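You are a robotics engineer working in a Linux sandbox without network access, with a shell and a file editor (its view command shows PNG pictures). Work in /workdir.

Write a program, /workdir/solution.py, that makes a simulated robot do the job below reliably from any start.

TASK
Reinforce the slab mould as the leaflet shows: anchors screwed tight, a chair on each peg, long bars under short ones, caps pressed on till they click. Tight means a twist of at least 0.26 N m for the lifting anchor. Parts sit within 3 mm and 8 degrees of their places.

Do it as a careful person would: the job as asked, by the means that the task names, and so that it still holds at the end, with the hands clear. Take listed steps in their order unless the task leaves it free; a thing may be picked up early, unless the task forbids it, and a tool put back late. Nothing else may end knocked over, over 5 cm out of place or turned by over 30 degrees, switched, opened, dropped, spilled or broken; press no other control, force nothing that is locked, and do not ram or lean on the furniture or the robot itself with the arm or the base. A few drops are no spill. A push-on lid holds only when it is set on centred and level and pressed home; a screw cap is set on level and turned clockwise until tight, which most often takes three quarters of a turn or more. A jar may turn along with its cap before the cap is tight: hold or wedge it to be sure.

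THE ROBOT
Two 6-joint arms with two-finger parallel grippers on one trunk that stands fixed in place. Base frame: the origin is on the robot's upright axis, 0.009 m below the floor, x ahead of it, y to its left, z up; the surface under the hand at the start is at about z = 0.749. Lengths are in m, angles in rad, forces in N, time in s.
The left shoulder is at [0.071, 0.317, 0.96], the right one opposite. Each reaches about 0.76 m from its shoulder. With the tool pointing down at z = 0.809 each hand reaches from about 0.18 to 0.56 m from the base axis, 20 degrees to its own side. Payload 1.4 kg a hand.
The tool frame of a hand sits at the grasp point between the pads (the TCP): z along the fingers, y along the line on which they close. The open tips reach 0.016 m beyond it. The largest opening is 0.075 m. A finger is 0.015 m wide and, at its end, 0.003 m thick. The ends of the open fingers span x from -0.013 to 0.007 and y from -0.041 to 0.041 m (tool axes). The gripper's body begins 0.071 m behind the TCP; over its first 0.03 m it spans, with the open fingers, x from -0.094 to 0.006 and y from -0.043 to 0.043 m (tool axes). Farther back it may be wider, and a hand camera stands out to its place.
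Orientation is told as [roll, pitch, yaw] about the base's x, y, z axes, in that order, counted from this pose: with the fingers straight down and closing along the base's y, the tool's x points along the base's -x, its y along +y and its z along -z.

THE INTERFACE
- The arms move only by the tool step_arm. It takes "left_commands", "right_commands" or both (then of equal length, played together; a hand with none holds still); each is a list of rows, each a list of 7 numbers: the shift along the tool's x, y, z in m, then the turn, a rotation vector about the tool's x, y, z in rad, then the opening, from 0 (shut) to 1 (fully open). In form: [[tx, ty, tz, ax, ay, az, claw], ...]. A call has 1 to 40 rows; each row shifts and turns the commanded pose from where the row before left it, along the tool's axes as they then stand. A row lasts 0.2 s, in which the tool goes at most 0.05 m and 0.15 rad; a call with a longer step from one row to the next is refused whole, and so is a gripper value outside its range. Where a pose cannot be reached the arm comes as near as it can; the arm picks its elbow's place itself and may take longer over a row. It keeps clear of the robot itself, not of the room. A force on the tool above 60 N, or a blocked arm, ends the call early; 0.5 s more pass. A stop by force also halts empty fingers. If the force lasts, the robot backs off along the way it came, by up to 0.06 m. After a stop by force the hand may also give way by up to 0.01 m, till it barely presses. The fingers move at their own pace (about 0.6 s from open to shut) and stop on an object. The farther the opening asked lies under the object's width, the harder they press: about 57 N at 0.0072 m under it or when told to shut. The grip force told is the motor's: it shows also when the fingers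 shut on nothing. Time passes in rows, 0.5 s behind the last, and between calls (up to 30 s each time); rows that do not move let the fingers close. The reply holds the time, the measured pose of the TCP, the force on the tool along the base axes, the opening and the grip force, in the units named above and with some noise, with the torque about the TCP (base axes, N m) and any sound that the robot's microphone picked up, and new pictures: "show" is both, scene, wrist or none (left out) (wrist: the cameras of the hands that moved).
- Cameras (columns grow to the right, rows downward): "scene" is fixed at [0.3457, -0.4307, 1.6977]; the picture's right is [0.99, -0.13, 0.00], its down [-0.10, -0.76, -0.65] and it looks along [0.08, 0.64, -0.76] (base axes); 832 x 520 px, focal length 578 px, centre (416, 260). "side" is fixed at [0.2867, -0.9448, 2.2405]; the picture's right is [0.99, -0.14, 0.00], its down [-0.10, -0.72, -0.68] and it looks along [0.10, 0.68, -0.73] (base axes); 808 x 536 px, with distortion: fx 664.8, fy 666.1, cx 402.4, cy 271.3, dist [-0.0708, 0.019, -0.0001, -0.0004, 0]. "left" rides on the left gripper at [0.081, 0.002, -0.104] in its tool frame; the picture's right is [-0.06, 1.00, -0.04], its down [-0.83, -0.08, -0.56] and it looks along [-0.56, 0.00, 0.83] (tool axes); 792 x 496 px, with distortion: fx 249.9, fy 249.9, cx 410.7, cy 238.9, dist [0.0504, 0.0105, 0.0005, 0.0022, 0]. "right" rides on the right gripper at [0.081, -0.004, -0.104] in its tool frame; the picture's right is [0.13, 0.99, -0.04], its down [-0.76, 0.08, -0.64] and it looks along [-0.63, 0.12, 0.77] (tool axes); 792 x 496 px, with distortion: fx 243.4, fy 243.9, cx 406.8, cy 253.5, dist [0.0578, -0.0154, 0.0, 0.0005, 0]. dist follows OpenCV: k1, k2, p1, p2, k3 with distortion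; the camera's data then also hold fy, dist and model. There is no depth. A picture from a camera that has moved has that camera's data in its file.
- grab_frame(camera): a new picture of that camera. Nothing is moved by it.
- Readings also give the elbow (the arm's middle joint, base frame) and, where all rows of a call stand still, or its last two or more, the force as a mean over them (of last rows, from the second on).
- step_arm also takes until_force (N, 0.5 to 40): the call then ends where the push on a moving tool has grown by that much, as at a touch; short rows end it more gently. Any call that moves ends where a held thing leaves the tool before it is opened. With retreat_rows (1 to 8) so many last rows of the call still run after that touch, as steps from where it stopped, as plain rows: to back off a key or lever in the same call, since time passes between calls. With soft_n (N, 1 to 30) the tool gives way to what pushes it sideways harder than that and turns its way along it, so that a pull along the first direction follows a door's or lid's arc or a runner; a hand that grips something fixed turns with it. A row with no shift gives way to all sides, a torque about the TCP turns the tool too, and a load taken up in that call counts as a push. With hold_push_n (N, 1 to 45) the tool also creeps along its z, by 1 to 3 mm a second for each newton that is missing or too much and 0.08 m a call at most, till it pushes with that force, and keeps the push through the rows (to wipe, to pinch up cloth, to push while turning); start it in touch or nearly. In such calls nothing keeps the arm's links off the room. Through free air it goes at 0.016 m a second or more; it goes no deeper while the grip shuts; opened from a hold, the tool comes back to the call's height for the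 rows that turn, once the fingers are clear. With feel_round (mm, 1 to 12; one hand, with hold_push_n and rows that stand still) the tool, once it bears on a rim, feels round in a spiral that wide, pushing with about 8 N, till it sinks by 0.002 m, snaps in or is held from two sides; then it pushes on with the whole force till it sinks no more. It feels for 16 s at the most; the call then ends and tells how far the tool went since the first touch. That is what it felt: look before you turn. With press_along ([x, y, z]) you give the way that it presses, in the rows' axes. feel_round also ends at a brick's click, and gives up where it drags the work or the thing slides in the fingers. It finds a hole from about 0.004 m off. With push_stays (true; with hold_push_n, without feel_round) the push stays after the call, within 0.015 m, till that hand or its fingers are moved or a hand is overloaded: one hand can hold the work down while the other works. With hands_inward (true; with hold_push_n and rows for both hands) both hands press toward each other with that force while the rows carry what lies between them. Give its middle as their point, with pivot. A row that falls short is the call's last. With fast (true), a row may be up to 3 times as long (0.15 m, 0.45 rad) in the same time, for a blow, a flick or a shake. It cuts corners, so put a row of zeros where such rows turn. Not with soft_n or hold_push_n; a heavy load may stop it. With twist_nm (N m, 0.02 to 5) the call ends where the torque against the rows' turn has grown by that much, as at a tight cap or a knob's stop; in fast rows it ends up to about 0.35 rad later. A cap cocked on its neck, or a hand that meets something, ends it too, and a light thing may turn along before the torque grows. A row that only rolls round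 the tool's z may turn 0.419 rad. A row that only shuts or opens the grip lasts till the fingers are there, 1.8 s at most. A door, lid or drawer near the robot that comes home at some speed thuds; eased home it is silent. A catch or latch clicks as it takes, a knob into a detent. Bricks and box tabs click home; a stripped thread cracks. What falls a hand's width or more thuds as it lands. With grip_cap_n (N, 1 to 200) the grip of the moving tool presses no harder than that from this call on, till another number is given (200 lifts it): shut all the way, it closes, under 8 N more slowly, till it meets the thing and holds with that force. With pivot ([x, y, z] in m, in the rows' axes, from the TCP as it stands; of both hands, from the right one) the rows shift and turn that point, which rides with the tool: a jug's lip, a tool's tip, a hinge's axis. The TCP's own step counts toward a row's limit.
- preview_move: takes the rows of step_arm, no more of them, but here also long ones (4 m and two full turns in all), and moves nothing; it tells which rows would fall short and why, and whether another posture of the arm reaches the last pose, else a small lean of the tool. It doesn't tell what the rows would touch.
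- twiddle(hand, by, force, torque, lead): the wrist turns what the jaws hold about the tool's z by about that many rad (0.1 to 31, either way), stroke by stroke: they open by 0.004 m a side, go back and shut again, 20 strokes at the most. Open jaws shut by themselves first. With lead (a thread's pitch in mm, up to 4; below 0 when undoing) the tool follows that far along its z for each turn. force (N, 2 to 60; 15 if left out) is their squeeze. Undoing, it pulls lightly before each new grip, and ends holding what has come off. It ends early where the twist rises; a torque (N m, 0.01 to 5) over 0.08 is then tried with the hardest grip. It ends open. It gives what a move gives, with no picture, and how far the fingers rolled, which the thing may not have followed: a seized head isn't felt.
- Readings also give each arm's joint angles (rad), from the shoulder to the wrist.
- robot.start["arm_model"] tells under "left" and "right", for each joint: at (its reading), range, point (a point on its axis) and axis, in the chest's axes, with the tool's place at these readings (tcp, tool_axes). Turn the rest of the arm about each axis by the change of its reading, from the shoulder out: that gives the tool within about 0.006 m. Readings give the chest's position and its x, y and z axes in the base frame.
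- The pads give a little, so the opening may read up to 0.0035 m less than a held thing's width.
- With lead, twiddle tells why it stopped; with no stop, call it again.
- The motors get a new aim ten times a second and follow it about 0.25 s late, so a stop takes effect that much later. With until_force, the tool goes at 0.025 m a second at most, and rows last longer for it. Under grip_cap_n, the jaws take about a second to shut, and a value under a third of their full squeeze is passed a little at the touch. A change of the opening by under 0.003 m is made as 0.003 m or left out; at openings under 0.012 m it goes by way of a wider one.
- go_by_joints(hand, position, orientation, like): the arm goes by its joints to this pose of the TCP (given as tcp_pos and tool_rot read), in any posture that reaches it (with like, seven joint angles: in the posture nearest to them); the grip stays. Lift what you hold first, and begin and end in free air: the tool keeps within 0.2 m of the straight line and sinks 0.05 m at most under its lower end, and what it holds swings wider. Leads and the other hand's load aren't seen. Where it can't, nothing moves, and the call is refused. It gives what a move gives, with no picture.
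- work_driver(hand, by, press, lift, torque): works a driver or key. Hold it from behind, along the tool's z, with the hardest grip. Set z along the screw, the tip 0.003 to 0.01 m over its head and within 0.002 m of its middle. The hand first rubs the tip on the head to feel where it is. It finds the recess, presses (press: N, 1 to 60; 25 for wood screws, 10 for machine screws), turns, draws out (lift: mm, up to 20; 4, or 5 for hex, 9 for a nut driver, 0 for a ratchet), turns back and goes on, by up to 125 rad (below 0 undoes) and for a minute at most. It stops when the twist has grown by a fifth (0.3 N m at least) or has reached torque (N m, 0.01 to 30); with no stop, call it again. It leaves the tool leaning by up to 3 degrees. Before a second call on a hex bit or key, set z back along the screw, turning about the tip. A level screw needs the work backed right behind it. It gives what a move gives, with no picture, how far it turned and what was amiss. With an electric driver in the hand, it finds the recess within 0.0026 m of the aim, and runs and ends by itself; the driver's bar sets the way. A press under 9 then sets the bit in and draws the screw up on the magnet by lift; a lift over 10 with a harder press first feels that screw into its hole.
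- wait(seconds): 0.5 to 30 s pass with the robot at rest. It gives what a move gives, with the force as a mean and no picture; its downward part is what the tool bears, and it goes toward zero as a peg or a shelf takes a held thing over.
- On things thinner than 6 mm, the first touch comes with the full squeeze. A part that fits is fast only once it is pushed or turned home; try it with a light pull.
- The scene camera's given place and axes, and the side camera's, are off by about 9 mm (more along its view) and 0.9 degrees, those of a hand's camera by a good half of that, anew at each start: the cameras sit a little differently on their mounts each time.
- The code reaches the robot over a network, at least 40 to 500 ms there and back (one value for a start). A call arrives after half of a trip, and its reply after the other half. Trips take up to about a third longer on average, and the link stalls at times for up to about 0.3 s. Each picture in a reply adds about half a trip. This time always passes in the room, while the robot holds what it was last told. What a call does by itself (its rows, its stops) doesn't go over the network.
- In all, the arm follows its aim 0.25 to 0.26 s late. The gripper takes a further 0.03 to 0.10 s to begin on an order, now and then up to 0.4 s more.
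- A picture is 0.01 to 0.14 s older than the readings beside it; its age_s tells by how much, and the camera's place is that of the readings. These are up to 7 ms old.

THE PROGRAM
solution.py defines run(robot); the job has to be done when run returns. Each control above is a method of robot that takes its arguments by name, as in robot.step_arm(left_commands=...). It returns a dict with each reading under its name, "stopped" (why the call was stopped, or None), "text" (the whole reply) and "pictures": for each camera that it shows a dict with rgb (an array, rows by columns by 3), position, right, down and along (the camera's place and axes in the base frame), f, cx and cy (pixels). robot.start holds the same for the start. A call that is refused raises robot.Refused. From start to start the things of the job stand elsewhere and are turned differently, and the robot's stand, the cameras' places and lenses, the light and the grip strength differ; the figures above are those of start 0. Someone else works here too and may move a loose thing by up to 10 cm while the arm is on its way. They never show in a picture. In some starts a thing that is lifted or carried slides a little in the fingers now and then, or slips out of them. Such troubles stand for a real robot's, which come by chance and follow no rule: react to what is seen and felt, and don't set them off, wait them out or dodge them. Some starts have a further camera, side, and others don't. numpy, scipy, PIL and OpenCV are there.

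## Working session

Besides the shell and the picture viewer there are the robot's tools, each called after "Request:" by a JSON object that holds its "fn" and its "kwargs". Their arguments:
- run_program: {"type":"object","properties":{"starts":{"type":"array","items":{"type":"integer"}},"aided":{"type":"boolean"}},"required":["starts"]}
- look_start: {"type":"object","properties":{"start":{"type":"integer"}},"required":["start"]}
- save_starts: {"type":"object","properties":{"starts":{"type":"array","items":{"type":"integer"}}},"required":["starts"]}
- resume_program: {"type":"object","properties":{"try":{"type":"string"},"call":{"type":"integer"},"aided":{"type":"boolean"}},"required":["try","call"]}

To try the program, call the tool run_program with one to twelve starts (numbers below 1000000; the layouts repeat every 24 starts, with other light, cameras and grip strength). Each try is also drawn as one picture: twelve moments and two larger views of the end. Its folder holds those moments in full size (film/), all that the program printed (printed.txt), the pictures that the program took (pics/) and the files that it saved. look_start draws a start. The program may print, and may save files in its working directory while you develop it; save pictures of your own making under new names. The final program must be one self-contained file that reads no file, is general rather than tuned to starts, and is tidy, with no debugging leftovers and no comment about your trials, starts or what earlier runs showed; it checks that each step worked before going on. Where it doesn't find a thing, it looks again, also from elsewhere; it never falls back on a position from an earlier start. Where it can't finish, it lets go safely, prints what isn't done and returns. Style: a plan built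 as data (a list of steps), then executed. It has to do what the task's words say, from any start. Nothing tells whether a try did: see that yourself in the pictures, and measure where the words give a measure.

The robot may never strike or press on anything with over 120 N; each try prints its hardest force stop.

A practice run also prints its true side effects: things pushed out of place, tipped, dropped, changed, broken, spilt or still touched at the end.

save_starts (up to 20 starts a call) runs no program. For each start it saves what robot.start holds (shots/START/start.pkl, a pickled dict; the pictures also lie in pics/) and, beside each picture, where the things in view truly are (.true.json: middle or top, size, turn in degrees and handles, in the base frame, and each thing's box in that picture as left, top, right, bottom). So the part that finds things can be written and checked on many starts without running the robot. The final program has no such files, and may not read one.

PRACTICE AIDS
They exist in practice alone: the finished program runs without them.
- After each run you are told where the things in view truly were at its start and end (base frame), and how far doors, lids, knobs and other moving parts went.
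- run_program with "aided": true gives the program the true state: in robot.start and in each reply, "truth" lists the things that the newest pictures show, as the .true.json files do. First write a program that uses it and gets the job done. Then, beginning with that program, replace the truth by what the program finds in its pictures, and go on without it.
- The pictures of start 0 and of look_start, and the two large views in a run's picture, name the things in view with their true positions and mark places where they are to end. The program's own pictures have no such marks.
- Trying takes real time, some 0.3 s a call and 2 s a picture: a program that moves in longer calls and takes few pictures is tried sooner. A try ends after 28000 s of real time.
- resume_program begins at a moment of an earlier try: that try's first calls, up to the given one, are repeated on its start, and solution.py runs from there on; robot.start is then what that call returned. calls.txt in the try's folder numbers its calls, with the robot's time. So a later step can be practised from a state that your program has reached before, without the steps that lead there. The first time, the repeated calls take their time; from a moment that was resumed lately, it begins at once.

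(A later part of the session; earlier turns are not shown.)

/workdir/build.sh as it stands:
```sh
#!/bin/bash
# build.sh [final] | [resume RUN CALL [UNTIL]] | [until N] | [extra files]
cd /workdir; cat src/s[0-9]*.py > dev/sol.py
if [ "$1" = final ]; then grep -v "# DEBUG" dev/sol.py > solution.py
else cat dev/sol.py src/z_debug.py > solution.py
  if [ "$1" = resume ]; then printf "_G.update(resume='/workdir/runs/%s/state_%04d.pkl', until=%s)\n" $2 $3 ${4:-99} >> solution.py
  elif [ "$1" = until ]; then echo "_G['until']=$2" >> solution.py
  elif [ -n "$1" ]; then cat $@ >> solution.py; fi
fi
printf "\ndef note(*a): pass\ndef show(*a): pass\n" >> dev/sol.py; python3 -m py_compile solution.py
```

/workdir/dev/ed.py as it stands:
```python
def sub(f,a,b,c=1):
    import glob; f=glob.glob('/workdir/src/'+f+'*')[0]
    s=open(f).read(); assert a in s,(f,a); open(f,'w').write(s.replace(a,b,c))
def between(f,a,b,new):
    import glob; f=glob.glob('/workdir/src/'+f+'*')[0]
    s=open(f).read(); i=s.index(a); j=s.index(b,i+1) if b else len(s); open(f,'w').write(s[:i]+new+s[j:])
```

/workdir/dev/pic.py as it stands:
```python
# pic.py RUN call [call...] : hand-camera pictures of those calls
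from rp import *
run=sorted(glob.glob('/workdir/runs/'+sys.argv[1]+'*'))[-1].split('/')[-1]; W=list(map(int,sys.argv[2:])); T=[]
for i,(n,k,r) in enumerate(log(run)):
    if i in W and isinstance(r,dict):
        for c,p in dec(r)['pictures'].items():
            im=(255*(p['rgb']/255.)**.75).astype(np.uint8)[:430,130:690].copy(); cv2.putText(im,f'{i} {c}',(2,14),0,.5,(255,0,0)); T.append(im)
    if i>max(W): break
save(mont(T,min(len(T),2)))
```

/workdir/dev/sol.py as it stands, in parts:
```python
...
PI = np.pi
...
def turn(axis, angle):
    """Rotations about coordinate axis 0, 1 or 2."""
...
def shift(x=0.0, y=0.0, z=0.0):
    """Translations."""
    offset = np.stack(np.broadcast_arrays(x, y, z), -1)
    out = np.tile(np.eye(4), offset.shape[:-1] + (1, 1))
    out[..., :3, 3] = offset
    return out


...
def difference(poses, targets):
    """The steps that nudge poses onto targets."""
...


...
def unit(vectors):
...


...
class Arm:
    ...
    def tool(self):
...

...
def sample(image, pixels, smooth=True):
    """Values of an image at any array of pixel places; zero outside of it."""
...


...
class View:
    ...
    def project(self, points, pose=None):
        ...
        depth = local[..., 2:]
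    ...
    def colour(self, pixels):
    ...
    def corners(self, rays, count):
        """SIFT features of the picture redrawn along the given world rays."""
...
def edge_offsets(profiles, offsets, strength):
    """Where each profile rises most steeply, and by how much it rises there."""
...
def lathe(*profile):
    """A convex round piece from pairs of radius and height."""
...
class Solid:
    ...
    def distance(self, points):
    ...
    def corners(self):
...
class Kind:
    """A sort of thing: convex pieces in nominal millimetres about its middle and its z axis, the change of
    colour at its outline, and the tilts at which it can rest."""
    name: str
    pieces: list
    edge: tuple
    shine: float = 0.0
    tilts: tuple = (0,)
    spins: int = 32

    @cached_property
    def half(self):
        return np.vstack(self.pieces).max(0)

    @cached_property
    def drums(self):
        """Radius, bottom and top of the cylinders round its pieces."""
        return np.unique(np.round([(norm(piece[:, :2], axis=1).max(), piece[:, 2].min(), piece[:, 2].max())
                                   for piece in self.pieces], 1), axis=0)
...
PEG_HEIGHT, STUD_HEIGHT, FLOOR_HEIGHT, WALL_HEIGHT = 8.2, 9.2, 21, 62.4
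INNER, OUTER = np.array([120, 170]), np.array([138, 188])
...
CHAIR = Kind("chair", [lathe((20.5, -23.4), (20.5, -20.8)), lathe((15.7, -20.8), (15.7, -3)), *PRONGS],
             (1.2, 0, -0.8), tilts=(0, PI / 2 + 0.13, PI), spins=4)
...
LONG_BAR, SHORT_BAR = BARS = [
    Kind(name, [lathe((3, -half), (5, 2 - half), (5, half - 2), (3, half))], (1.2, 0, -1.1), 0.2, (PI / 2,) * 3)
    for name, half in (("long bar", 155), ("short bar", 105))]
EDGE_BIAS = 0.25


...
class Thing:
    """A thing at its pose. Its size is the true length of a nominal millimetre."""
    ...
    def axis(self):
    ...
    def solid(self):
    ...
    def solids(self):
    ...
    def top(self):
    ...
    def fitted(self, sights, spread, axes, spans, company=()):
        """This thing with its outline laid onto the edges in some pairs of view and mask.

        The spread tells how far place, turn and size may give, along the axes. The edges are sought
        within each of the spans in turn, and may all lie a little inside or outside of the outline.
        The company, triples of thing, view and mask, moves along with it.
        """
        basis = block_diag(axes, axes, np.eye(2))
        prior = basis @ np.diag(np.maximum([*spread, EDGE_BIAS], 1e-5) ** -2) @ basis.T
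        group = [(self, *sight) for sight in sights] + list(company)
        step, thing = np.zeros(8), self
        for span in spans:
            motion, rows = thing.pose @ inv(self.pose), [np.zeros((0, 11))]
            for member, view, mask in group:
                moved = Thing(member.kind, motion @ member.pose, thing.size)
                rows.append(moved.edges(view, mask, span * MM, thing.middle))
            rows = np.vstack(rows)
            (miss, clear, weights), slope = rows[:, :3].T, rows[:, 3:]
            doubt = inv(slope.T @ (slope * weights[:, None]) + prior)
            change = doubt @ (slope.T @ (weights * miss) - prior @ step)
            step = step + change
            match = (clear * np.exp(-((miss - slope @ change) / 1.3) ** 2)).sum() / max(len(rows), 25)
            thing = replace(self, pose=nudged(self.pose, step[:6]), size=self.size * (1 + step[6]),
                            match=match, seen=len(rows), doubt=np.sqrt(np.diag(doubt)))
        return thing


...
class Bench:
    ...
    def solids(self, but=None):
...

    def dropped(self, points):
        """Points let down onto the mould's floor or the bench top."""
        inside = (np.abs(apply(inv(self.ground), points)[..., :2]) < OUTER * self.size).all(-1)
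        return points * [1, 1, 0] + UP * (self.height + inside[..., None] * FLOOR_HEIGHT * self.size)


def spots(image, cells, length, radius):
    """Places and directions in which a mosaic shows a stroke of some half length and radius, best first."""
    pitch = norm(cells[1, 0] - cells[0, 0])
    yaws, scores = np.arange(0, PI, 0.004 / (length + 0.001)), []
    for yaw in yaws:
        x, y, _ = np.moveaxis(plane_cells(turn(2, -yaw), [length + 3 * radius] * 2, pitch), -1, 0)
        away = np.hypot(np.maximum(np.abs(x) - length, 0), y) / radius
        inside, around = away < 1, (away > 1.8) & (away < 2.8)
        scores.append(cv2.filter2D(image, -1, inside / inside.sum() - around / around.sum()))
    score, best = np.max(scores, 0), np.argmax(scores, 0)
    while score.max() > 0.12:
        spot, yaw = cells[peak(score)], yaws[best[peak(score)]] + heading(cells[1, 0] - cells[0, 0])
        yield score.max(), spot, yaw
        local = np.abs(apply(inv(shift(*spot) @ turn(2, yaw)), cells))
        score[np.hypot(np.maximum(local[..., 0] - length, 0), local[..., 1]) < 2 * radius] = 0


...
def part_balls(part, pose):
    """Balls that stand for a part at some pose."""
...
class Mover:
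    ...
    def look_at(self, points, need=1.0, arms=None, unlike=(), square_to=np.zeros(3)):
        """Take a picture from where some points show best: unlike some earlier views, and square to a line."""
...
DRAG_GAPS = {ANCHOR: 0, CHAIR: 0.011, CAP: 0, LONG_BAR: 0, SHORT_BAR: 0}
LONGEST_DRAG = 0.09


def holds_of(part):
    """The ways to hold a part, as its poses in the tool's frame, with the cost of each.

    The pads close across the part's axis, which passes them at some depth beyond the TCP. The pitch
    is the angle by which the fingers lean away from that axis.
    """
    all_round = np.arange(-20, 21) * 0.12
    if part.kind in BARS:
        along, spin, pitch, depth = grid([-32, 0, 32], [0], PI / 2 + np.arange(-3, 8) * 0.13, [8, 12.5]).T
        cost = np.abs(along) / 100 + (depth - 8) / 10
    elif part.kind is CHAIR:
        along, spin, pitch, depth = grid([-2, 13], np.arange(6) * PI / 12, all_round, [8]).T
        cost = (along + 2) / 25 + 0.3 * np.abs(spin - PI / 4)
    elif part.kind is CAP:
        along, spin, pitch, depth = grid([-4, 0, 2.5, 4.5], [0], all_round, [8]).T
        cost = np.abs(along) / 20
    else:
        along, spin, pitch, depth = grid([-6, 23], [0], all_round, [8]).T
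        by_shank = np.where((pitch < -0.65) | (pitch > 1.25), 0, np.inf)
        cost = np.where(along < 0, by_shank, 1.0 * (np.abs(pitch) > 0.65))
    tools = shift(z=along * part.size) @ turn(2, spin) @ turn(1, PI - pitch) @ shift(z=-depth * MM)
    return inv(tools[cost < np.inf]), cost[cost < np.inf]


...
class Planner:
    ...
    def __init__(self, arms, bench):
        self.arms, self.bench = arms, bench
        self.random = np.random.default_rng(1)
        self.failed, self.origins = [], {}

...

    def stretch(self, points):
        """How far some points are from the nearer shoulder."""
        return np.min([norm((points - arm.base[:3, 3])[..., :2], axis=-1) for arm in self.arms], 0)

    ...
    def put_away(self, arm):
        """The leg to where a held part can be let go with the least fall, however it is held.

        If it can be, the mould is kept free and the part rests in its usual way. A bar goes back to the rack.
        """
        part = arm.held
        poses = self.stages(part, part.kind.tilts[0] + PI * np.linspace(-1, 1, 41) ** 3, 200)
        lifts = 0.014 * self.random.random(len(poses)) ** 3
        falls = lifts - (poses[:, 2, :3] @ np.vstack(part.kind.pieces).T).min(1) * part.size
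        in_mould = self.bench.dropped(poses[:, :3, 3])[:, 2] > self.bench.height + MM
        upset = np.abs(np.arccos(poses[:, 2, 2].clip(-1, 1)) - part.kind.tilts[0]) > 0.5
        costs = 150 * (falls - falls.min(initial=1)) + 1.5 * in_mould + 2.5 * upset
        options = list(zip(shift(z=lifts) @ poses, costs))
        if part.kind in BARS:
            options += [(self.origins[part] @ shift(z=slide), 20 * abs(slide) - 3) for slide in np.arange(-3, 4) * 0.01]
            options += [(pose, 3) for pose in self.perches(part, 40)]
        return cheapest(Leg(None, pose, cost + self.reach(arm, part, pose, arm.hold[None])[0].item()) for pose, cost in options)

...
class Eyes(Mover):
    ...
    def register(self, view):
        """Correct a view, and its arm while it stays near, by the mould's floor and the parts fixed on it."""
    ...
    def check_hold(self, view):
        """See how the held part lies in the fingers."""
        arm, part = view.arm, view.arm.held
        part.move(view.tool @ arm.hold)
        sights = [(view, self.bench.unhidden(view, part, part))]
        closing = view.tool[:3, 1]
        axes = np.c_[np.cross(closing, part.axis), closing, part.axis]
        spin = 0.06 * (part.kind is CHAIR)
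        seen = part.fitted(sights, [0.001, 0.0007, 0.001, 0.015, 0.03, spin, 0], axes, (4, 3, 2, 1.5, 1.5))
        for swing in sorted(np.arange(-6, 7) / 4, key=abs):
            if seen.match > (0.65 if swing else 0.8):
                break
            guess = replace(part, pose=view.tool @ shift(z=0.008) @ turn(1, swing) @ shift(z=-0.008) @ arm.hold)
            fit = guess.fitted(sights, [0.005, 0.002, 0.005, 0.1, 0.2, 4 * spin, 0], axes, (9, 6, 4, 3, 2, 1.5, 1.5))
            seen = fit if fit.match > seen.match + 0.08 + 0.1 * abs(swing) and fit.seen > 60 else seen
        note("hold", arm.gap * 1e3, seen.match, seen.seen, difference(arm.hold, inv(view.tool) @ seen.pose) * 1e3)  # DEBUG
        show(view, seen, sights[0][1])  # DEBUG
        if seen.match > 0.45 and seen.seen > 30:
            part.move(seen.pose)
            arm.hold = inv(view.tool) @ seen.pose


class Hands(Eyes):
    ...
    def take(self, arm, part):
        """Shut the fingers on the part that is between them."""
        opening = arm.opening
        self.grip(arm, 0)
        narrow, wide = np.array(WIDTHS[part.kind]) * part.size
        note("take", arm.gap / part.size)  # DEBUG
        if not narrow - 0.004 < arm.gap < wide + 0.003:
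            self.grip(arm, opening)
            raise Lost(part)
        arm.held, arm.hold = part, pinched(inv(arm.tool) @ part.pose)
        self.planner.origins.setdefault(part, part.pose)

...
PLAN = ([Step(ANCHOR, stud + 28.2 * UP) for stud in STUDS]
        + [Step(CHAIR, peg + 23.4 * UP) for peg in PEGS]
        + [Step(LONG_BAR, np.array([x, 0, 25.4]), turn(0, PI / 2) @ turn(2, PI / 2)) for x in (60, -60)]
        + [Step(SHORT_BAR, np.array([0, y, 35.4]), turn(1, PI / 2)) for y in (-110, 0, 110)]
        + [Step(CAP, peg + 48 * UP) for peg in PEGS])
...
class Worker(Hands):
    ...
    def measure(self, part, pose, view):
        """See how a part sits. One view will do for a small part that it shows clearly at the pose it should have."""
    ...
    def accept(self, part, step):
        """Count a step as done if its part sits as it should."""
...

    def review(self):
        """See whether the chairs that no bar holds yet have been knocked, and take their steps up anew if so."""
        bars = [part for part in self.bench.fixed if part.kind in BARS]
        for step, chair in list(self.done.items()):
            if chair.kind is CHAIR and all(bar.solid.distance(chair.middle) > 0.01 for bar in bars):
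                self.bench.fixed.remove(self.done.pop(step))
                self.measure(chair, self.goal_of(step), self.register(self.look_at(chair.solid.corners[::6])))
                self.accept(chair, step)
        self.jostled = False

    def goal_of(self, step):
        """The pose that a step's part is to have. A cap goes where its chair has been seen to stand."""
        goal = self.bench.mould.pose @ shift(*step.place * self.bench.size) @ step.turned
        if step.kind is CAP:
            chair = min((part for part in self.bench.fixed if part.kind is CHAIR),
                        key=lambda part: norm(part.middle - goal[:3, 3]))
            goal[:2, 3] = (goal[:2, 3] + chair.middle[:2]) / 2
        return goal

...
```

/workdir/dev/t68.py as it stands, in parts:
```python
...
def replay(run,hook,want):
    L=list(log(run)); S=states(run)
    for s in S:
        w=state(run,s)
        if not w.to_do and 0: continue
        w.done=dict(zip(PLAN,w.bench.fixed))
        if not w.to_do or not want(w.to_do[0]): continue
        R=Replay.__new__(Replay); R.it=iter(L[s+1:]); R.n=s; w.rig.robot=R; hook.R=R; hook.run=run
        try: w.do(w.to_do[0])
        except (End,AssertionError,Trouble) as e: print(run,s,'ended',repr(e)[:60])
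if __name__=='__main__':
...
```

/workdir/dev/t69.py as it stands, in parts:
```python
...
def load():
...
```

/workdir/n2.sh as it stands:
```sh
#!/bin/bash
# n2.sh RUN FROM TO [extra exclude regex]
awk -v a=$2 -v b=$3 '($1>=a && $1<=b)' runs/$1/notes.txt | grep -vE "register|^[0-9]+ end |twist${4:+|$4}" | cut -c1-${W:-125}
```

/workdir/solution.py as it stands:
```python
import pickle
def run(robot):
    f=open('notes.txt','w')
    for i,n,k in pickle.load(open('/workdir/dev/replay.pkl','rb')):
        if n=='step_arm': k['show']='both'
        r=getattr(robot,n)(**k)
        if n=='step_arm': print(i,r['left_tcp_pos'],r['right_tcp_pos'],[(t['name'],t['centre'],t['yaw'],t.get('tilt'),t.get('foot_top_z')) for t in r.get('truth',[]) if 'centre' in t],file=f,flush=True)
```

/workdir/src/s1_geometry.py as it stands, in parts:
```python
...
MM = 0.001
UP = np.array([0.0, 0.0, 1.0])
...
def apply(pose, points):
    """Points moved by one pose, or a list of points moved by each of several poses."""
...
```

View /workdir/v/a.png

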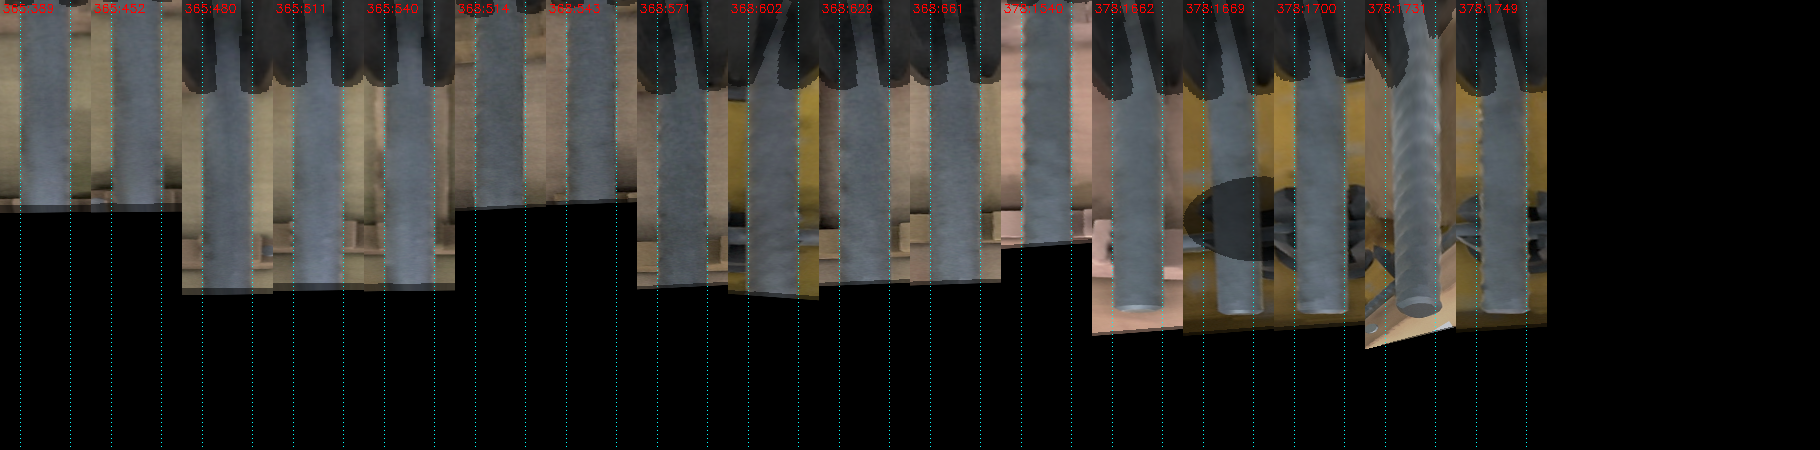

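```bash
cd /workdir/dev; sed -i 's/except (End,AssertionError,Trouble) as e/except (End,Exception) as e/; s/w.done=dict(zip(PLAN,w.bench.fixed))/w.done=dict(zip(PLAN,w.bench.fixed)); w.jostled=False; w.planner.__dict__.setdefault("origins",{})/' t68.py
(timeout 560 python3 t68.py h1.pkl 040_start360 040_start361 040_start364 040_start371 037_start325 > h1.txt 2>&1 &  timeout 560 python3 t68.py h3.pkl 039_start338 039_start357 039_start343 039_start339 039_start356 > h2.txt 2>&1; wait); tail -n 1 h1.txt; tail -n 1 h2.txt
cat > t70.py <<'E'
from t69 import *
W=[]
last=None
for run,n,v,m,kind,size,hold in load():
    p=Thing(kind,v.tool@hold,size); t=np.arange(-kind.half[2]+6,kind.half[2]-6,1.)*size; ax=p.axis*np.sign(hold[0,2]); c=p.middle+np.outer(t,ax); side=unit(np.cross(ax,v.eye-p.middle)); E=[]
    for s in (-1,1):
        off=np.arange(1,9.01,.1); px=v.project(c[:,None]+np.outer(off*size,side*s)); ok=sample(m,px,False).all(1)
        miss,rise=edge_offsets(v.colour(px),off-5,kind.contrast); E.append(np.where(ok&(rise>8),miss+5,np.nan))
    r=np.mean(E,0); g=np.isfinite(r)
    if g.sum()<20: continue
    a,b=np.array_split(r[g],2); pitch=np.arcsin(-hold[2,2]*np.sign(hold[0,2])); W.append((np.median(a),np.median(b),pitch))
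    if last!=(run,hold[0,3]): print('\n',run[-3:],n,kind.name[0],'%.2f'%pitch,end=' ')
    last=(run,hold[0,3]); print('%.2f %.2f |'%W[-1][:2],end='')
W=np.array(W); print('\n',np.median(W,0),W.std(0),(W[:,0]-W[:,1]).std())
E
python3 t70.py | cut -c1-70 | paste - - | head -50
```

```text
84
79
	 360 470 l 0.13 4.90 4.95 |4.65 4.50 |4.60 4.55 |
 360 495 l 0.13 4.75 4.75 |4.65 4.75 |4.55 4.70 |	 360 525 s 0.13 4.75 4.75 |4.75 4.90 |4.75 4.75 |
 360 555 s 0.27 5.05 5.10 |5.10 5.08 |5.10 4.60 |	 360 580 s 0.26 4.55 4.60 |4.60 4.60 |4.60 4.18 |
 361 469 l 0.13 4.95 5.00 |5.05 5.05 |4.90 5.00 |	 361 496 l 0.13 4.95 4.95 |4.95 4.95 |4.75 4.85 |
 361 522 s 0.13 4.90 4.95 |4.90 4.85 |4.85 4.78 |	 361 606 s 0.00 4.88 4.95 |4.95 5.05 |4.90 4.70 |
 364 486 l 0.79 5.00 4.80 |	 364 566 l 0.78 6.13 5.95 |5.30 5.25 |5.10 5.15 |
 364 614 s 0.91 5.80 5.75 |5.75 5.78 |5.80 5.60 |	 364 634 s 0.13 4.90 4.85 |4.85 4.95 |4.90 4.85 |
 364 663 s 0.91 6.05 5.90 |6.15 6.00 |6.00 6.03 |6.15 6.08 |	 364 783 s 0.39 5.05 4.98 |5.00 4.85 |5.05 4.65 |
 371 466 l 0.13 4.85 4.95 |4.95 4.90 |4.50 4.80 |	 371 1695 l -0.01 4.90 5.20 |4.85 5.08 |4.65 5.05 |
 371 1723 l -0.00 4.80 4.70 |4.80 4.90 |	 371 1750 s 0.13 4.95 5.00 |5.00 5.10 |5.00 4.70 |
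 371 1781 s 0.13 4.70 4.75 |4.80 4.95 |4.75 4.85 |	 325 423 l 0.26 4.40 4.43 |4.50 4.33 |4.45 4.45 |4.55 4.43 |4.45 4.35 
 325 458 l 0.13 4.80 4.75 |5.05 4.95 |5.08 4.95 |	 325 477 l 0.00 5.05 5.05 |4.78 4.90 |4.48 4.88 |
 325 505 s 0.26 4.50 4.55 |4.65 4.55 |4.65 4.35 |	 325 530 s 0.13 4.65 4.60 |4.70 4.70 |4.60 4.40 |
 325 557 s 0.27 4.40 4.25 |4.50 4.45 |4.50 4.50 |	 325 584 s 0.39 4.80 4.90 |4.95 4.98 |4.95 4.95 |
 365 389 l 0.13 4.80 4.90 |4.95 4.85 |5.30 4.90 |	 365 452 l 0.01 4.85 4.90 |4.90 4.90 |4.55 4.80 |
 365 480 s 0.26 4.80 4.85 |4.85 4.75 |4.70 4.68 |	 365 511 s 0.13 4.80 4.90 |4.90 4.90 |4.85 4.50 |
 365 540 s 0.13 4.80 4.85 |4.85 4.90 |4.80 4.75 |	 368 514 l 0.26 4.75 4.70 |4.85 5.00 |4.85 4.80 |
 368 543 l 0.00 4.75 4.75 |4.95 4.95 |4.85 4.90 |	 368 571 s 0.26 4.75 4.80 |4.85 4.90 |4.85 4.85 |
 368 602 s 0.13 5.03 4.88 |5.03 5.00 |5.05 5.10 |	 368 629 s 0.13 5.00 5.05 |5.00 5.05 |5.05 4.60 |
 368 661 s 0.00 5.00 5.00 |5.00 5.05 |5.00 4.95 |	 378 1540 l 0.13 4.70 4.70 |4.65 4.70 |4.65 4.78 |
 378 1662 s 0.26 4.85 5.05 |4.70 4.70 |4.70 4.30 |4.75 4.45 |	 378 1695 s 0.13 5.00 5.05 |5.00 5.05 |5.00 4.68 |
 378 1726 s 0.75 4.90 4.90 |4.68 4.55 |4.75 4.65 |	 378 1744 s 0.13 4.50 4.53 |4.55 4.55 |4.40 4.30 |
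 338 543 l 0.13 4.90 5.00 |5.00 4.93 |5.00 5.00 |	 338 604 l 0.00 4.80 4.85 |4.90 4.90 |4.60 4.90 |
 338 632 s 0.26 5.00 5.05 |5.13 4.98 |5.10 5.03 |	 338 662 s 0.13 4.95 4.98 |5.00 5.10 |5.00 5.00 |
 338 691 s -0.00 4.50 4.60 |	 338 710 s 0.00 4.50 4.50 |4.80 4.60 |4.75 4.63 |
 338 728 s 0.39 4.78 4.50 |4.60 4.68 |4.65 4.40 |	 357 821 l 0.13 5.00 5.05 |5.20 5.15 |5.20 5.15 |
 357 839 l -0.00 5.10 5.00 |5.05 4.95 |5.00 4.95 |	 357 871 l 0.00 4.35 4.45 |4.70 4.65 |4.65 4.65 |
 357 889 l 0.00 4.63 4.55 |4.65 4.60 |4.45 4.55 |	 357 923 s 0.39 4.95 5.05 |4.95 5.05 |4.90 5.05 |
 357 981 s 0.26 4.75 4.70 |4.75 4.80 |4.75 4.75 |	 357 1016 s 0.31 4.60 4.53 |4.90 4.60 |4.70 4.65 |
 357 1034 s 0.13 4.85 4.63 |4.60 4.40 |4.45 4.58 |	 343 486 l 0.13 5.00 5.05 |5.05 5.00 |5.05 5.00 |
 343 511 l 0.13 4.80 4.85 |4.75 4.80 |4.83 4.80 |	 343 539 s 0.26 4.80 4.90 |4.85 4.95 |4.85 5.00 |
 343 570 s 0.13 4.65 4.73 |4.70 4.75 |4.65 4.73 |	 339 670 l 0.13 4.95 4.98 |5.13 5.05 |4.30 5.00 |
 339 697 l 0.13 4.90 4.95 |5.15 5.10 |4.98 5.05 |	 339 723 s 0.13 4.90 4.90 |4.95 5.03 |4.95 5.00 |
 339 751 s 0.13 4.95 4.95 |5.00 5.05 |5.00 4.98 |	 339 779 s 0.00 4.85 4.90 |4.95 4.93 |4.90 4.80 |
 356 613 l 0.26 4.88 4.90 |4.65 4.75 |4.60 4.70 |	 356 700 s 0.26 4.90 4.95 |4.95 5.00 |4.95 4.95 |
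 356 728 s 0.39 4.95 4.95 |5.00 4.95 |5.00 5.05 |	 [4.85   4.9    0.1318] [0.2922 0.2936 0.2026] 0.14489877848361538
```

```bash
cd /workdir/dev; python3 - <<'E'
from ed import *
sub('s5','''    """A sort of thing: convex pieces in nominal millimetres about its middle and its z axis, the change of
    colour at its outline, and the tilts at which it can rest."""''','''    """A sort of thing: convex pieces in nominal millimetres about its middle and its z axis, the change of colour
    at its outline, the tilts at which it can rest, and by how many pixels it may look fatter or thinner."""''')
sub('s5','''    spins: int = 32
''','''    spins: int = 32
    fringe: float = 0.25
''')
sub('s5','''    Kind(name, [lathe((3, -half), (5, 2 - half), (5, half - 2), (3, half))], (1.2, 0, -1.1), 0.2, (PI / 2,) * 3)
''','''    Kind(name, [lathe((3, -half), (5, 2 - half), (5, half - 2), (3, half))], (1.2, 0, -1.1),
         shine=0.2, tilts=(PI / 2,) * 3, fringe=1.2)
''')
sub('s5','EDGE_BIAS = 0.25\n','')
sub('s5','[*spread, EDGE_BIAS]','[*spread, self.kind.fringe]')
E
cd ..; ./build.sh; cd dev; cat > t71.py <<'E'
from t69 import *
R=[]
for run,n,v,m,kind,size,hold in load():
    closing=v.tool[:3,1]; row=[]
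    for sw in (0,-.3,.3,-.15,.15):
        h=shift(z=.008)@turn(1,sw)@shift(z=-.008)@hold; part=Thing(kind,v.tool@h,size); axes=np.c_[np.cross(closing,part.axis),closing,part.axis]
        s=part.fitted([(v,m)],[0.0004,0.0007,0.001,0.025,0.006,0,0],axes,(4,3,2,1.5,1.5)); row.append(s.match)
        if not sw: d=difference(hold,inv(v.tool)@s.pose)*1e3; l=part.fitted([(v,m)],[0.005,0.002,0.005,0.1,0.2,0,0],axes,(9,6,4,3,2,1.5,1.5)); dl=difference(hold,inv(v.tool)@l.pose)*1e3
    pitch=np.arcsin(-hold[2,2]*np.sign(hold[0,2])); R.append([pitch,*row,l.match,*d])
    if row[0]<.62: print(run[-3:],n,'%.2f'%pitch,np.round(row,2),d.round(1),'%.2f'%l.match,dl[[2,4]].round(0))
R=np.array(R); print(np.quantile(R[R[:,0]<.6],[.02,.1,.5,.9,.98],0).round(2))
E
python3 t71.py
```

```text
360 475 0.13 [0.57 0.7  0.18 0.84 0.28] [ 0.  -0.   0.  -0.3 -0.3 -1.9] 0.88 [  3. -64.]
360 582 0.26 [0.61 0.68 0.13 0.72 0.43] [ 0.  -0.   0.  -0.5 -0.3 -1.9] 0.75 [  3. -31.]
361 474 0.13 [0.56 0.54 0.26 0.52 0.39] [-0.1 -0.1 -0.  -0.3 -1.  -2.6] 0.60 [  1. -14.]
364 486 0.79 [0.58 0.25 0.02 0.29 0.19] [ 0.1  0.4  0.1 -0.8 -0.4 -0.8] 0.62 [1. 7.]
364 568 0.78 [0.57 0.34 0.01 0.39 0.04] [-0.1  0.1 -0.1  0.1  3.6  0.1] 0.65 [-0.  8.]
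364 614 0.91 [0.34 0.11 0.42 0.15 0.02] [-0.1  0.   0.2  1.6  0.2  1.2] 0.35 [ 1. -0.]
364 663 0.91 [0.38 0.27 0.44 0.18 0.  ] [-0.2 -0.   0.   4.  -0.2  3.1] 0.41 [ 2. -4.]
364 668 0.91 [0.36 0.19 0.41 0.17 0.01] [-0.2  0.1  0.1  3.7  0.3  2.9] 0.39 [ 1. -1.]
325 423 0.26 [0.58 0.64 0.46 0.8  0.46] [ 0.  -0.1  0.   0.5 -0.1  1.8] 0.76 [  4. -82.]
325 425 0.26 [0.59 0.55 0.41 0.67 0.35] [ 0.   0.1  0.  -1.4 -0.3 -5.3] 0.75 [  4. -31.]
325 428 0.26 [0.51 0.56 0.47 0.64 0.42] [ 0.   0.1  0.  -0.8 -0.2 -3.1] 0.70 [  4. -29.]
325 431 0.26 [0.55 0.46 0.39 0.6  0.39] [-0.   0.2  0.  -0.2 -0.4 -0.7] 0.66 [  3. -28.]
325 434 0.26 [0.5  0.54 0.39 0.6  0.34] [ 0.  -0.   0.  -0.7 -0.1 -2.7] 0.67 [  4. -32.]
325 505 0.26 [0.61 0.63 0.39 0.69 0.41] [ 0.  -0.   0.  -0.2 -0.5 -0.9] 0.81 [  3. -40.]
325 510 0.26 [0.53 0.6  0.44 0.58 0.34] [-0.  -0.1  0.  -0.3 -0.3 -1. ] 0.72 [   2. -132.]
325 535 0.13 [0.59 0.62 0.41 0.62 0.38] [-0.   0.   0.   0.2 -0.4  1.2] 0.68 [  2. -92.]
325 557 0.27 [0.42 0.71 0.42 0.78 0.44] [-0.   0.1  0.  -0.1 -0.5 -0.4] 0.85 [  4. -87.]
325 559 0.27 [0.44 0.65 0.35 0.65 0.41] [-0.   0.1  0.   0.1 -0.4  0.2] 0.70 [  3. -83.]
325 562 0.27 [0.48 0.74 0.49 0.65 0.45] [ 0.  -0.   0.   1.1 -0.3  4. ] 0.73 [   3. -129.]
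365 482 0.26 [0.6  0.43 0.23 0.67 0.39] [ 0.  -0.   0.  -0.8 -0.3 -3.1] 0.73 [  3. -30.]
378 1664 0.26 [0.51 0.52 0.17 0.69 0.35] [-0.2  0.5  0.1  2.8 -0.1 10.5] 0.74 [   1. -147.]
378 1666 0.26 [0.52 0.61 0.1  0.74 0.37] [ 0.2  0.3  0.   4.2 -0.7 15.5] 0.79 [   1. -137.]
378 1669 0.26 [0.6  0.62 0.07 0.81 0.33] [ 0.   0.3  0.   3.3 -0.3 12.3] 0.84 [   1. -126.]
378 1728 0.75 [0.52 0.08 0.04 0.18 0.04] [ 0.1  0.5  0.2  2.8 -1.2  3. ] 0.82 [  4. -18.]
378 1731 0.75 [0.53 0.07 0.15 0.26 0.14] [ 0.2  0.6  0.1  2.5 -1.5  2.7] 0.78 [  3. -22.]
378 1744 0.13 [0.62 0.62 0.35 0.74 0.42] [ 0.1  0.2  0.   0.5 -0.6  3.7] 0.78 [  2. -64.]
378 1746 0.13 [0.43 0.58 0.31 0.62 0.38] [ 0.1  0.1  0.   0.5 -0.5  3.6] 0.59 [  2. -80.]
378 1749 0.13 [0.43 0.61 0.39 0.64 0.39] [ 0.1  0.1  0.   0.5 -0.5  3.4] 0.65 [  3. -99.]
338 730 0.39 [0.51 0.35 0.25 0.56 0.35] [ 0.  -0.3  0.   1.7 -0.8  4.1] 0.65 [  2. -46.]
338 733 0.39 [0.5  0.5  0.35 0.54 0.39] [ 0.  -0.1  0.   0.2 -0.9  0.6] 0.65 [  3. -42.]
[[-0.    0.48  0.32  0.07  0.44  0.3   0.65 -0.13 -0.29 -0.02 -1.04 -1.24 -5.78]
 [ 0.    0.6   0.39  0.19  0.54  0.37  0.7  -0.09 -0.22 -0.01 -0.65 -0.91 -2.7 ]
 [ 0.13  0.77  0.55  0.39  0.67  0.49  0.81 -0.   -0.04  0.01  0.   -0.25  0.49]
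 [ 0.27  0.93  0.67  0.5   0.79  0.6   0.94  0.02  0.11  0.04  0.66  0.18  3.62]
 [ 0.39  0.95  0.73  0.56  0.84  0.69  0.96  0.09  0.24  0.04  2.83  0.42  7.11]]
```

```bash
cd /workdir/dev; python3 - <<'E'
from ed import *
sub('s5','''    """A sort of thing: convex pieces in nominal millimetres about its middle and its z axis, the change of colour
    at its outline, the tilts at which it can rest, and by how many pixels it may look fatter or thinner."""''','''    """A sort of thing: convex pieces in nominal millimetres about its middle and its z axis, the change of
    colour at its outline, and the tilts at which it can rest."""''')
sub('s5','''    fringe: float = 0.25
''','')
sub('s5','''    Kind(name, [lathe((3, -half), (5, 2 - half), (5, half - 2), (3, half))], (1.2, 0, -1.1),
         shine=0.2, tilts=(PI / 2,) * 3, fringe=1.2)
    for name, half in (("long bar", 155), ("short bar", 105))]
''','''    Kind(name, [lathe((3.6, -half), (4.8, 1.2 - half), (4.8, half - 1.2), (3.6, half))], (1.2, 0, -1.1),
         shine=0.2, tilts=(PI / 2,) * 3)
    for name, half in (("long bar", 155), ("short bar", 105))]
EDGE_BIAS = 0.25
''')
sub('s5','[*spread, self.kind.fringe]','[*spread, EDGE_BIAS]')
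E
cd ..; ./build.sh; cd dev; sed -i 's/(0,-.3,.3,-.15,.15)/(0,-.3,.3,-.7,.7)/; s/row\[0\]<.62/row[0]<.56/' t71.py; python3 t71.py
```

```text
361 474 0.13 [0.56 0.49 0.28 0.27 0.03] [-0.1 -0.2 -0.  -0.4 -0.9 -3.2] 0.62 [-1. -4.]
364 568 0.78 [0.44 0.33 0.01 0.22 0.32] [-0.3 -0.1 -0.3  1.1  6.1  1.1] 0.62 [-1.  9.]
364 614 0.91 [0.32 0.12 0.42 0.11 0.11] [-0.1  0.2 -0.   2.3  2.1  1.8] 0.34 [ 0. -1.]
364 663 0.91 [0.34 0.25 0.43 0.14 0.35] [-0.3  0.2  0.1  4.4  3.3  3.4] 0.41 [ 1. -4.]
364 668 0.91 [0.35 0.18 0.41 0.12 0.3 ] [-0.3  0.1 -0.   5.1  2.1  4. ] 0.36 [ 1. -0.]
325 557 0.27 [0.54 0.67 0.41 0.49 0.03] [ 0.   0.   0.  -0.3 -0.7 -1.1] 0.90 [  4. -78.]
325 559 0.27 [0.52 0.63 0.34 0.41 0.07] [-0.  -0.   0.  -0.3 -0.5 -1. ] 0.74 [  3. -76.]
378 1664 0.26 [0.52 0.41 0.18 0.32 0.05] [-0.3  0.4  0.1  3.7 -0.3 13.8] 0.71 [ -0. -90.]
378 1746 0.13 [0.5  0.52 0.21 0.13 0.06] [-0.   0.1  0.1  0.6 -0.8  4.8] 0.66 [  2. -81.]
378 1749 0.13 [0.48 0.6  0.39 0.15 0.07] [-0.   0.1  0.1  0.7 -0.9  5.3] 0.71 [  3. -93.]
[[-0.    0.54  0.29  0.08  0.05  0.    0.66 -0.43 -0.36 -0.08 -0.88 -0.9  -6.3 ]
 [ 0.    0.61  0.34  0.2   0.1   0.    0.71 -0.09 -0.25 -0.06 -0.52 -0.66 -3.16]
 [ 0.13  0.76  0.48  0.4   0.31  0.06  0.82 -0.   -0.05 -0.01  0.   -0.01  0.41]
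 [ 0.27  0.9   0.62  0.52  0.48  0.34  0.94  0.03  0.12  0.06  0.68  0.87  3.6 ]
 [ 0.39  0.94  0.7   0.59  0.55  0.44  0.96  0.08  0.26  0.09  2.72  1.3   6.65]]
```

```bash
cd /workdir/dev; python3 - <<'E'
from ed import *
sub('s8b','''        """See how the held part lies in the fingers."""
''','''        """See how the held part lies in the fingers.

        The outline of a ribbed bar tells little of its depth and pitch, so these change only on strong evidence.
        """
''')
sub('s8b','''        seen = part.fitted(sights, [0.001, 0.0007, 0.001, 0.015, 0.03, spin, 0], axes, (4, 3, 2, 1.5, 1.5))
''','''        give, enough, gain = (0.25, 0.3, 0.3) if part.kind in BARS else (1, 0.65, 0.08)
        seen = part.fitted(sights, [give * MM, 0.0007, MM, 0.015, 0.03 * give, spin, 0], axes, (4, 3, 2, 1.5, 1.5))
''')
sub('s8b','if seen.match > (0.65 if swing else 0.8):','if seen.match > (enough if swing else enough + 0.15):')
sub('s8b','seen.match + 0.08 + 0.1 * abs(swing)','seen.match + gain + 0.1 * abs(swing)')
sub('s8a','''    return inv(tools[cost < np.inf]), cost[cost < np.inf]
''','''    cost += 2.5 * (part.solid.distance(apply(part.pose @ tools, LENS)) < 0.025)
    return inv(tools[cost < np.inf]), cost[cost < np.inf]
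''')
sub('s8a','''    is the angle by which the fingers lean away from that axis.
''','''    is the angle by which the fingers lean away from that axis. The part had better not crowd the camera.
''')
sub('s8a','LONGEST_DRAG = 0.09\n','LONGEST_DRAG = 0.09\nLENS = np.array([0.081, 0, -0.104])\n')
sub('s8a','self.failed, self.origins = [], {}','self.failed, self.origins = [], []')
sub('s8a','''            options += [(self.origins[part] @ shift(z=slide), 20 * abs(slide) - 3) for slide in np.arange(-3, 4) * 0.01]
''','''            options += [(pose @ shift(z=slide), 20 * abs(slide) - 3)
                        for pose in self.berths(part) for slide in np.arange(-3, 4) * 0.01]
''')
sub('s8a','''    def stretch(self, points):''','''    def berths(self, bar):
        """The free places outside of the mould from which such a bar has been taken."""
        others = self.bench.solids(but=bar)
        return [was.pose for was in self.origins if was.kind is bar.kind and not self.bench.in_mould(was.middle)
                and all(solid.distance(was.middle) > 0.01 for solid in others)]

    def stretch(self, points):''')
sub('s8a','''        in_mould = self.bench.dropped(poses[:, :3, 3])[:, 2] > self.bench.height + MM
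''','')
sub('s8a','1.5 * in_mould + 2.5','1.5 * self.bench.in_mould(poses[:, :3, 3]) + 2.5')
between('s6','    def dropped(self','\n\ndef spots','''    def in_mould(self, points):
        return (np.abs(apply(inv(self.ground), points)[..., :2]) < OUTER * self.size).all(-1)

    def dropped(self, points):
        """Points let down onto the mould's floor or the bench top."""
        return points * [1, 1, 0] + UP * (self.height + self.in_mould(points)[..., None] * FLOOR_HEIGHT * self.size)
''')
sub('s8b','self.planner.origins.setdefault(part, part.pose)','self.planner.origins.append(replace(part))')
between('s9','    def review(self','    def goal_of','''    def review(self):
        """See whether the chairs and bars that nothing lies on have been knocked, and if so take their steps up anew."""
        for step, part in reversed(list(self.done.items())):
            above = [self.done[later] for later in PLAN[PLAN.index(step) + 1:] if later in self.done]
            points = part_balls(part, part.pose)[:, :3]
            if part.kind in (CHAIR, *BARS) and all(other.solid.distance(points).min() > 0.012 for other in above):
                self.bench.fixed.remove(self.done.pop(step))
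                self.measure(part, self.goal_of(step), self.register(self.look_at(part.solid.corners[::6])))
                self.accept(part, step)
        self.jostled = False

''')
E
cd ..; ./build.sh; grep -n "def apply" -A8 src/s1_geometry.py; grep -E "TROUBLE|drag|ODD|PUSH|ASIDE|leant|CRASH|SHOVE|AWAY|STEP|TEXT|SITS (long|short)" runs/040_start378/notes.txt | cut -c1-150 | grep -v "cap at" | grep -v "torque against\|click"
```

```text
76:def apply(pose, points):
77-    """Points moved by one pose, or a list of points moved by each of several poses."""
78-    if pose.ndim == 2:
79-        return np.asarray(points) @ pose[:3, :3].T + pose[:3, 3]
80-    return points @ np.swapaxes(pose[..., :3, :3], -1, -2) + pose[..., None, :3, 3]
81-
82-
83-def unit(vectors):
84-    return vectors / np.maximum(norm(vectors, axis=-1, keepdims=True), 1e-12)
52 STEP 0 anchor at 0, -55 mm cpu 94.18
151 TEXT step_arm stopped in row 4 (left hand): the torque grew by the amount asked; the commanded pose is now the measured one
162 STEP 1 anchor at 0, 55 mm cpu 104.49
287 TEXT step_arm stopped in row 7 (left hand): the torque grew by the amount asked; the commanded pose is now the measured one
298 STEP 2 chair at 60, 0 mm cpu 117.01
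321 STEP 3 chair at 60, -110 mm cpu 118.06
343 STEP 4 chair at 60, 110 mm cpu 119.03
376 STEP 5 chair at -60, 0 mm cpu 120.84
400 STEP 6 chair at -60, -110 mm cpu 121.79
400 ODD 4.52 right [0.676 -0.012 0.761] [0.33 1.3 0.726 0.206 0.394 0.144] [0 0 0]
415 TROUBLE the chair is not where it was 
424 ODD 4.32 left [0.681 0.006 0.761] [-0.398 1.3 0.712 0.207 -0.118 -0.176] [0 0 0]
450 TROUBLE the chair is not where it was 
460 SHOVE 5.04 left [0.72 -0.017 0.756] [-0.342 1.5 0.706 -0.96 0.041 -0.155] [-0.037 -0.082 -0]
501 ODD 3.89 right [0.8 -0.243 0.761] [0.1 1.5 0.5 0.0 0.2 -0.4] [0 0 0]
517 AWAY 1.55 [0.012 0.047 0.999 0.353 -0.106 0.763]
553 STEP 7 chair at -60, 110 mm cpu 192.07
553 SHOVE 6.37 left [0.72 -0.018 0.755] [-0.346 1.5 0.699 -0.958 0.043 -0.154] [-0.037 -0.082 -0]
593 PUSH 7.02 right [0.72 -0.018 0.756] [0.324 1.4 0.509 0.238 0.532 -1.0] [-0.037 -0.082 -0]
605 TROUBLE the right hand has met something 
619 PUSH 6.87 right [0.72 -0.018 0.756] [0.318 1.4 0.682 0.035 0.447 -0.514] [-0.037 -0.082 -0]
634 drag [-37.3 -81.9 -0.0] [-51.4 -89.4 -30.1]
658 PUSH 6.10 right [0.714 -0.028 0.754] [0.2 1.5 0.6 0.2 0.5 1.8] [-0.066 -0.061 -0]
675 drag [-65.8 -61.4 -0.0] [-79.8 -64.2 -26.5]
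697 SHOVE 5.25 left [0.682 -0.044 0.761] [-0.27 1.4 0.926 -1.3 -0.574 -0.44] [-0.001 -0.03 0]
742 ODD 4.60 right [0.676 -0.059 0.761] [0.225 1.3 0.733 0.351 0.793 -0.967] [0 0 0]
758 TROUBLE the fingers don't get round the chair 
759 ODD 4.36 right [0.676 -0.058 0.761] [0.332 1.2 0.919 0.182 0.069 0.381] [0 0 0]
774 TROUBLE the chair is not where it was 
783 ODD 4.94 right [0.673 -0.06 0.761] [0.247 1.3 0.808 0.243 0.63 -0.499] [0 0 0]
798 TROUBLE the chair is not where it was 
807 ODD 4.84 right [0.673 -0.06 0.761] [0.253 1.3 0.709 0.345 0.594 -0.484] [0 0 0]
821 TROUBLE the chair is not where it was 
830 ASIDE 1.08 right [0.701 -0.172 0.747] [0.173 1.2 0.919 0.191 0.089 -0.018] [0 0 0]
850 ODD 5.96 right [0.672 -0.059 0.761] [0.33 1.2 0.915 0.211 0.085 0.368] [0 0 0]
865 TROUBLE the chair is not where it was 
874 ODD 4.66 right [0.672 -0.06 0.761] [0.2 1.3 0.7 0.6 0.5 2.0] [0 0 0]
886 TROUBLE the chair is not where it was 
895 PUSH 5.61 right [0.667 -0.057 0.761] [0.252 1.3 0.686 0.575 0.24 1.5] [-0.025 -0.055 -0]
907 drag [-24.9 -54.6 -0.0] [-25.1 -53.0 -1.2]
927 SHOVE 2.54 left [0.641 -0.108 0.761] [-0.783 1.2 0.932 -0.429 1.2 -0.353] [-0.001 -0.015 0]
977 ODD 3.70 right [0.644 -0.115 0.761] [0.354 0.978 1.5 -0.275 -0.326 0.609] [0 0 0]
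987 TROUBLE the chair is not where it was 
994 SHOVE 3.16 left [0.645 -0.117 0.761] [-0.735 1.2 0.827 -0.193 0.864 -0.432] [-0.006 -0.014 -0]
1036 ODD 3.27 right [0.644 -0.117 0.761] [0.199 1.0 1.3 -0.074 0.461 -0.322] [0 0 0]
1047 TROUBLE the chair is not where it was 
1055 ODD 3.57 right [0.646 -0.116 0.761] [0.363 0.999 1.4 -0.25 -0.188 -0.101] [0 0 0]
1068 TROUBLE the chair is not where it was 
1077 ODD 3.12 right [0.645 -0.116 0.761] [0.1 1.3 0.8 0.6 0.7 1.9] [0 0 0]
1088 TROUBLE the chair is not where it was 
1096 SHOVE 4.11 left [0.644 -0.116 0.761] [-0.807 1.3 0.859 -0.816 1.2 -0.048] [-0.001 -0.015 0]
1142 ODD 3.74 right [0.647 -0.123 0.761] [0.111 1.3 0.832 0.562 0.945 -1.3] [0 0 0]
1154 TROUBLE the chair is not where it was 
1163 SHOVE 3.69 left [0.64 -0.123 0.761] [-0.748 1.2 0.819 -0.186 0.877 -0.439] [-0.006 -0.014 -0]
1206 ODD 3.97 right [0.639 -0.123 0.761] [0.262 1.2 0.701 0.789 0.34 -1.1] [0 0 0]
1221 TROUBLE the chair is not where it was 
1229 ODD 3.05 right [0.64 -0.123 0.761] [0.3 1.2 0.814 0.538 -0.057 0.187] [0 0 0]
1243 TROUBLE the chair is not where it was 
1251 ODD 3.70 right [0.641 -0.122 0.761] [0.1 1.2 0.8 0.8 0.3 1.7] [0 0 0]
1267 TROUBLE the chair is not where it was 
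1275 ODD 3.80 right [0.641 -0.121 0.761] [0.263 1.1 0.868 0.566 -0.024 0.636] [0 0 0]
1289 TROUBLE the chair is not where it was 
1297 ODD 4.02 right [0.641 -0.122 0.761] [0.334 1.1 0.954 0.462 -0.061 -0.265] [0 0 0]
1309 TROUBLE the chair is not where it was 
1317 ODD 3.66 right [0.641 -0.121 0.761] [0.21 0.985 1.5 -0.26 0.286 0.159] [0 0 0]
1327 TROUBLE the chair is not where it was 
1333 ODD 4.18 right [0.642 -0.124 0.761] [0.3 1.3 0.6 0.9 0.2 -1.6] [0 0 0]
1346 TROUBLE the chair is not where it was 
1352 ODD 4.50 right [0.648 -0.122 0.761] [0.183 1.0 1.3 0.004 0.576 -0.77] [0 0 0]
1363 TROUBLE the chair is not where it was 
1377 PUSH 4.15 right [0.647 -0.122 0.761] [0.3 1.2 0.8 0.8 -0.2 1.8] [-0.028 -0.011 -0]
1389 drag [-28.1 -10.5 -0.0] [-29.9 -13.3 0.7]
1411 ODD 1.14 right [0.628 -0.131 0.754] [0.193 1.2 0.885 0.533 0.348 -0.064] [0 0 0]
1423 AWAY 2.95 [0.007 -0.936 -0.351 0.47 -0.276 0.759]
1432 ODD 0.45 right [0.47 -0.276 0.759] [-0.0 0.7 1.7 0.7 -0.1 1.6] [0 0 0]
1441 AWAY 3.17 [0.995 -0.097 -0.038 0.542 -0.111 0.758]
1450 ODD 0.48 right [0.542 -0.111 0.758] [0.349 1.1 0.937 0.83 -0.048 0.497] [0 0 0]
1463 AWAY 2.82 [0.793 0.608 -0.038 0.357 -0.13 0.759]
1472 ODD 0.46 right [0.357 -0.13 0.759] [0.5 0.6 2.0 0.4 0.1 -0.1] [0 0 0]
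1481 AWAY 2.69 [0.274 0.961 -0.038 0.389 -0.273 0.759]
1501 TROUBLE the chair is held so that it can't be put there 
1531 STEP 8 long bar at 60, 0 mm cpu 948.12
1562 SITS long bar [-0.6 1.5 -0.7 -0.7 0.0 -7.6]
1562 STEP 9 long bar at -60, 0 mm cpu 949.74
1562 ODD 2.51 left [0.548 0.333 0.744] [0.084 1.2 0.887 0.882 -0.037 0.106] [0 0 0]
1653 SITS long bar [0.5 -0.3 -2.0 10.6 -0.0 -2.4]
1653 STEP 10 short bar at 0, -110 mm cpu 959.19
1664 TROUBLE the short bar has slid in the fingers 
1686 SITS short bar [-1.5 -0.6 -1.4 0.0 2.2 -12.0]
1686 STEP 11 short bar at 0, 0 mm cpu 961.47
1714 SITS short bar [-0.3 0.3 -1.7 -0.0 5.2 -0.9]
1714 STEP 12 short bar at 0, 110 mm cpu 963.01
1714 ODD 2.47 left [0.612 0.564 0.744] [0.527 1.2 1.0 0.256 -0.426 0.571] [0 0 0]
1764 SITS short bar [0.8 -0.6 -1.5 0.0 -2.4 -15.2]
1786 TEXT step_arm heard: snap
1823 TEXT step_arm heard: snap
1893 TROUBLE the cap does not go into its seat 
1933 TEXT step_arm heard: snap
1964 TEXT step_arm heard: snap
1988 TEXT step_arm heard: snap
2040 TEXT step_arm heard: snap
```

```bash
cd /workdir; grep -E "^(4[0-4][0-9]|7[4-9][0-9]|8[0-9][0-9]|9[7-9][0-9]|1[0-3][0-9][0-9]) (take|hold [12][0-9]|TEXT)" runs/040_start378/notes.txt | cut -c1-100 | paste - - - -; ./n2.sh 040_start378 1036 1047 xxx| cut -c1-150; cd dev; python3 pic.py 040_start378 1038 1057 1079 1231
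```

```text
414 take 7.20	449 take 0.00	773 take 39.38	797 take 39.38
820 take 39.06	840 take 38.64	864 take 39.06	885 take 39.06
986 take 38.64	1003 take 9.21	1046 take 39.06	1067 take 39.06
1087 take 38.21	1105 take 9.21	1153 take 38.64	1172 take 9.21
1220 take 38.64	1242 take 38.64	1266 take 39.06	1288 take 39.06
1308 take 39.06	1326 take 38.64	1345 take 39.38	1362 take 38.64
1036 sight chair 0.92 236 [0.1 0.3 0.0 0.0 0.0 -1.8]
1036 SITS chair [-0.1 0.2 0.3 0.0 0.0 -4.9]
1036 LEG left inf True [0.644 -0.117 0.761] [0.447 0.228 0.781]
1036 ODD 3.27 right [0.644 -0.117 0.761] [0.199 1.0 1.3 -0.074 0.461 -0.322] [0 0 0]
1039 sight chair 0.86 304 [-0.6 0.3 -0.2 -0.0 0.0 20.6]
1040 servo 0.00 [-0.7 -1.9 0.1 3.6 3.1 -4.4] [-2.2 -0.7 2.4]
1041 servo 0.00 [0.2 -0.9 1.2 3.0 1.8 -2.2] [-0.6 -1.3 2.5]
1042 servo 0.00 [0.3 0.0 0.5 -3.5 0.1 0.1] [0.7 -1.2 2.4]
1043 servo 0.00 [-0.1 0.3 -0.7 -1.4 -3.9 1.7] [2.8 0.7 0.2]
1044 servo 0.00 [-1.5 0.2 -1.0 -2.1 4.9 3.1] [-5.0 -0.9 1.6]
1045 servo 0.00 [1.1 0.8 1.0 3.9 -3.8 -1.8] [0.7 -0.2 1.3]
1046 take 39.06
1047 TROUBLE the chair is not where it was 
```

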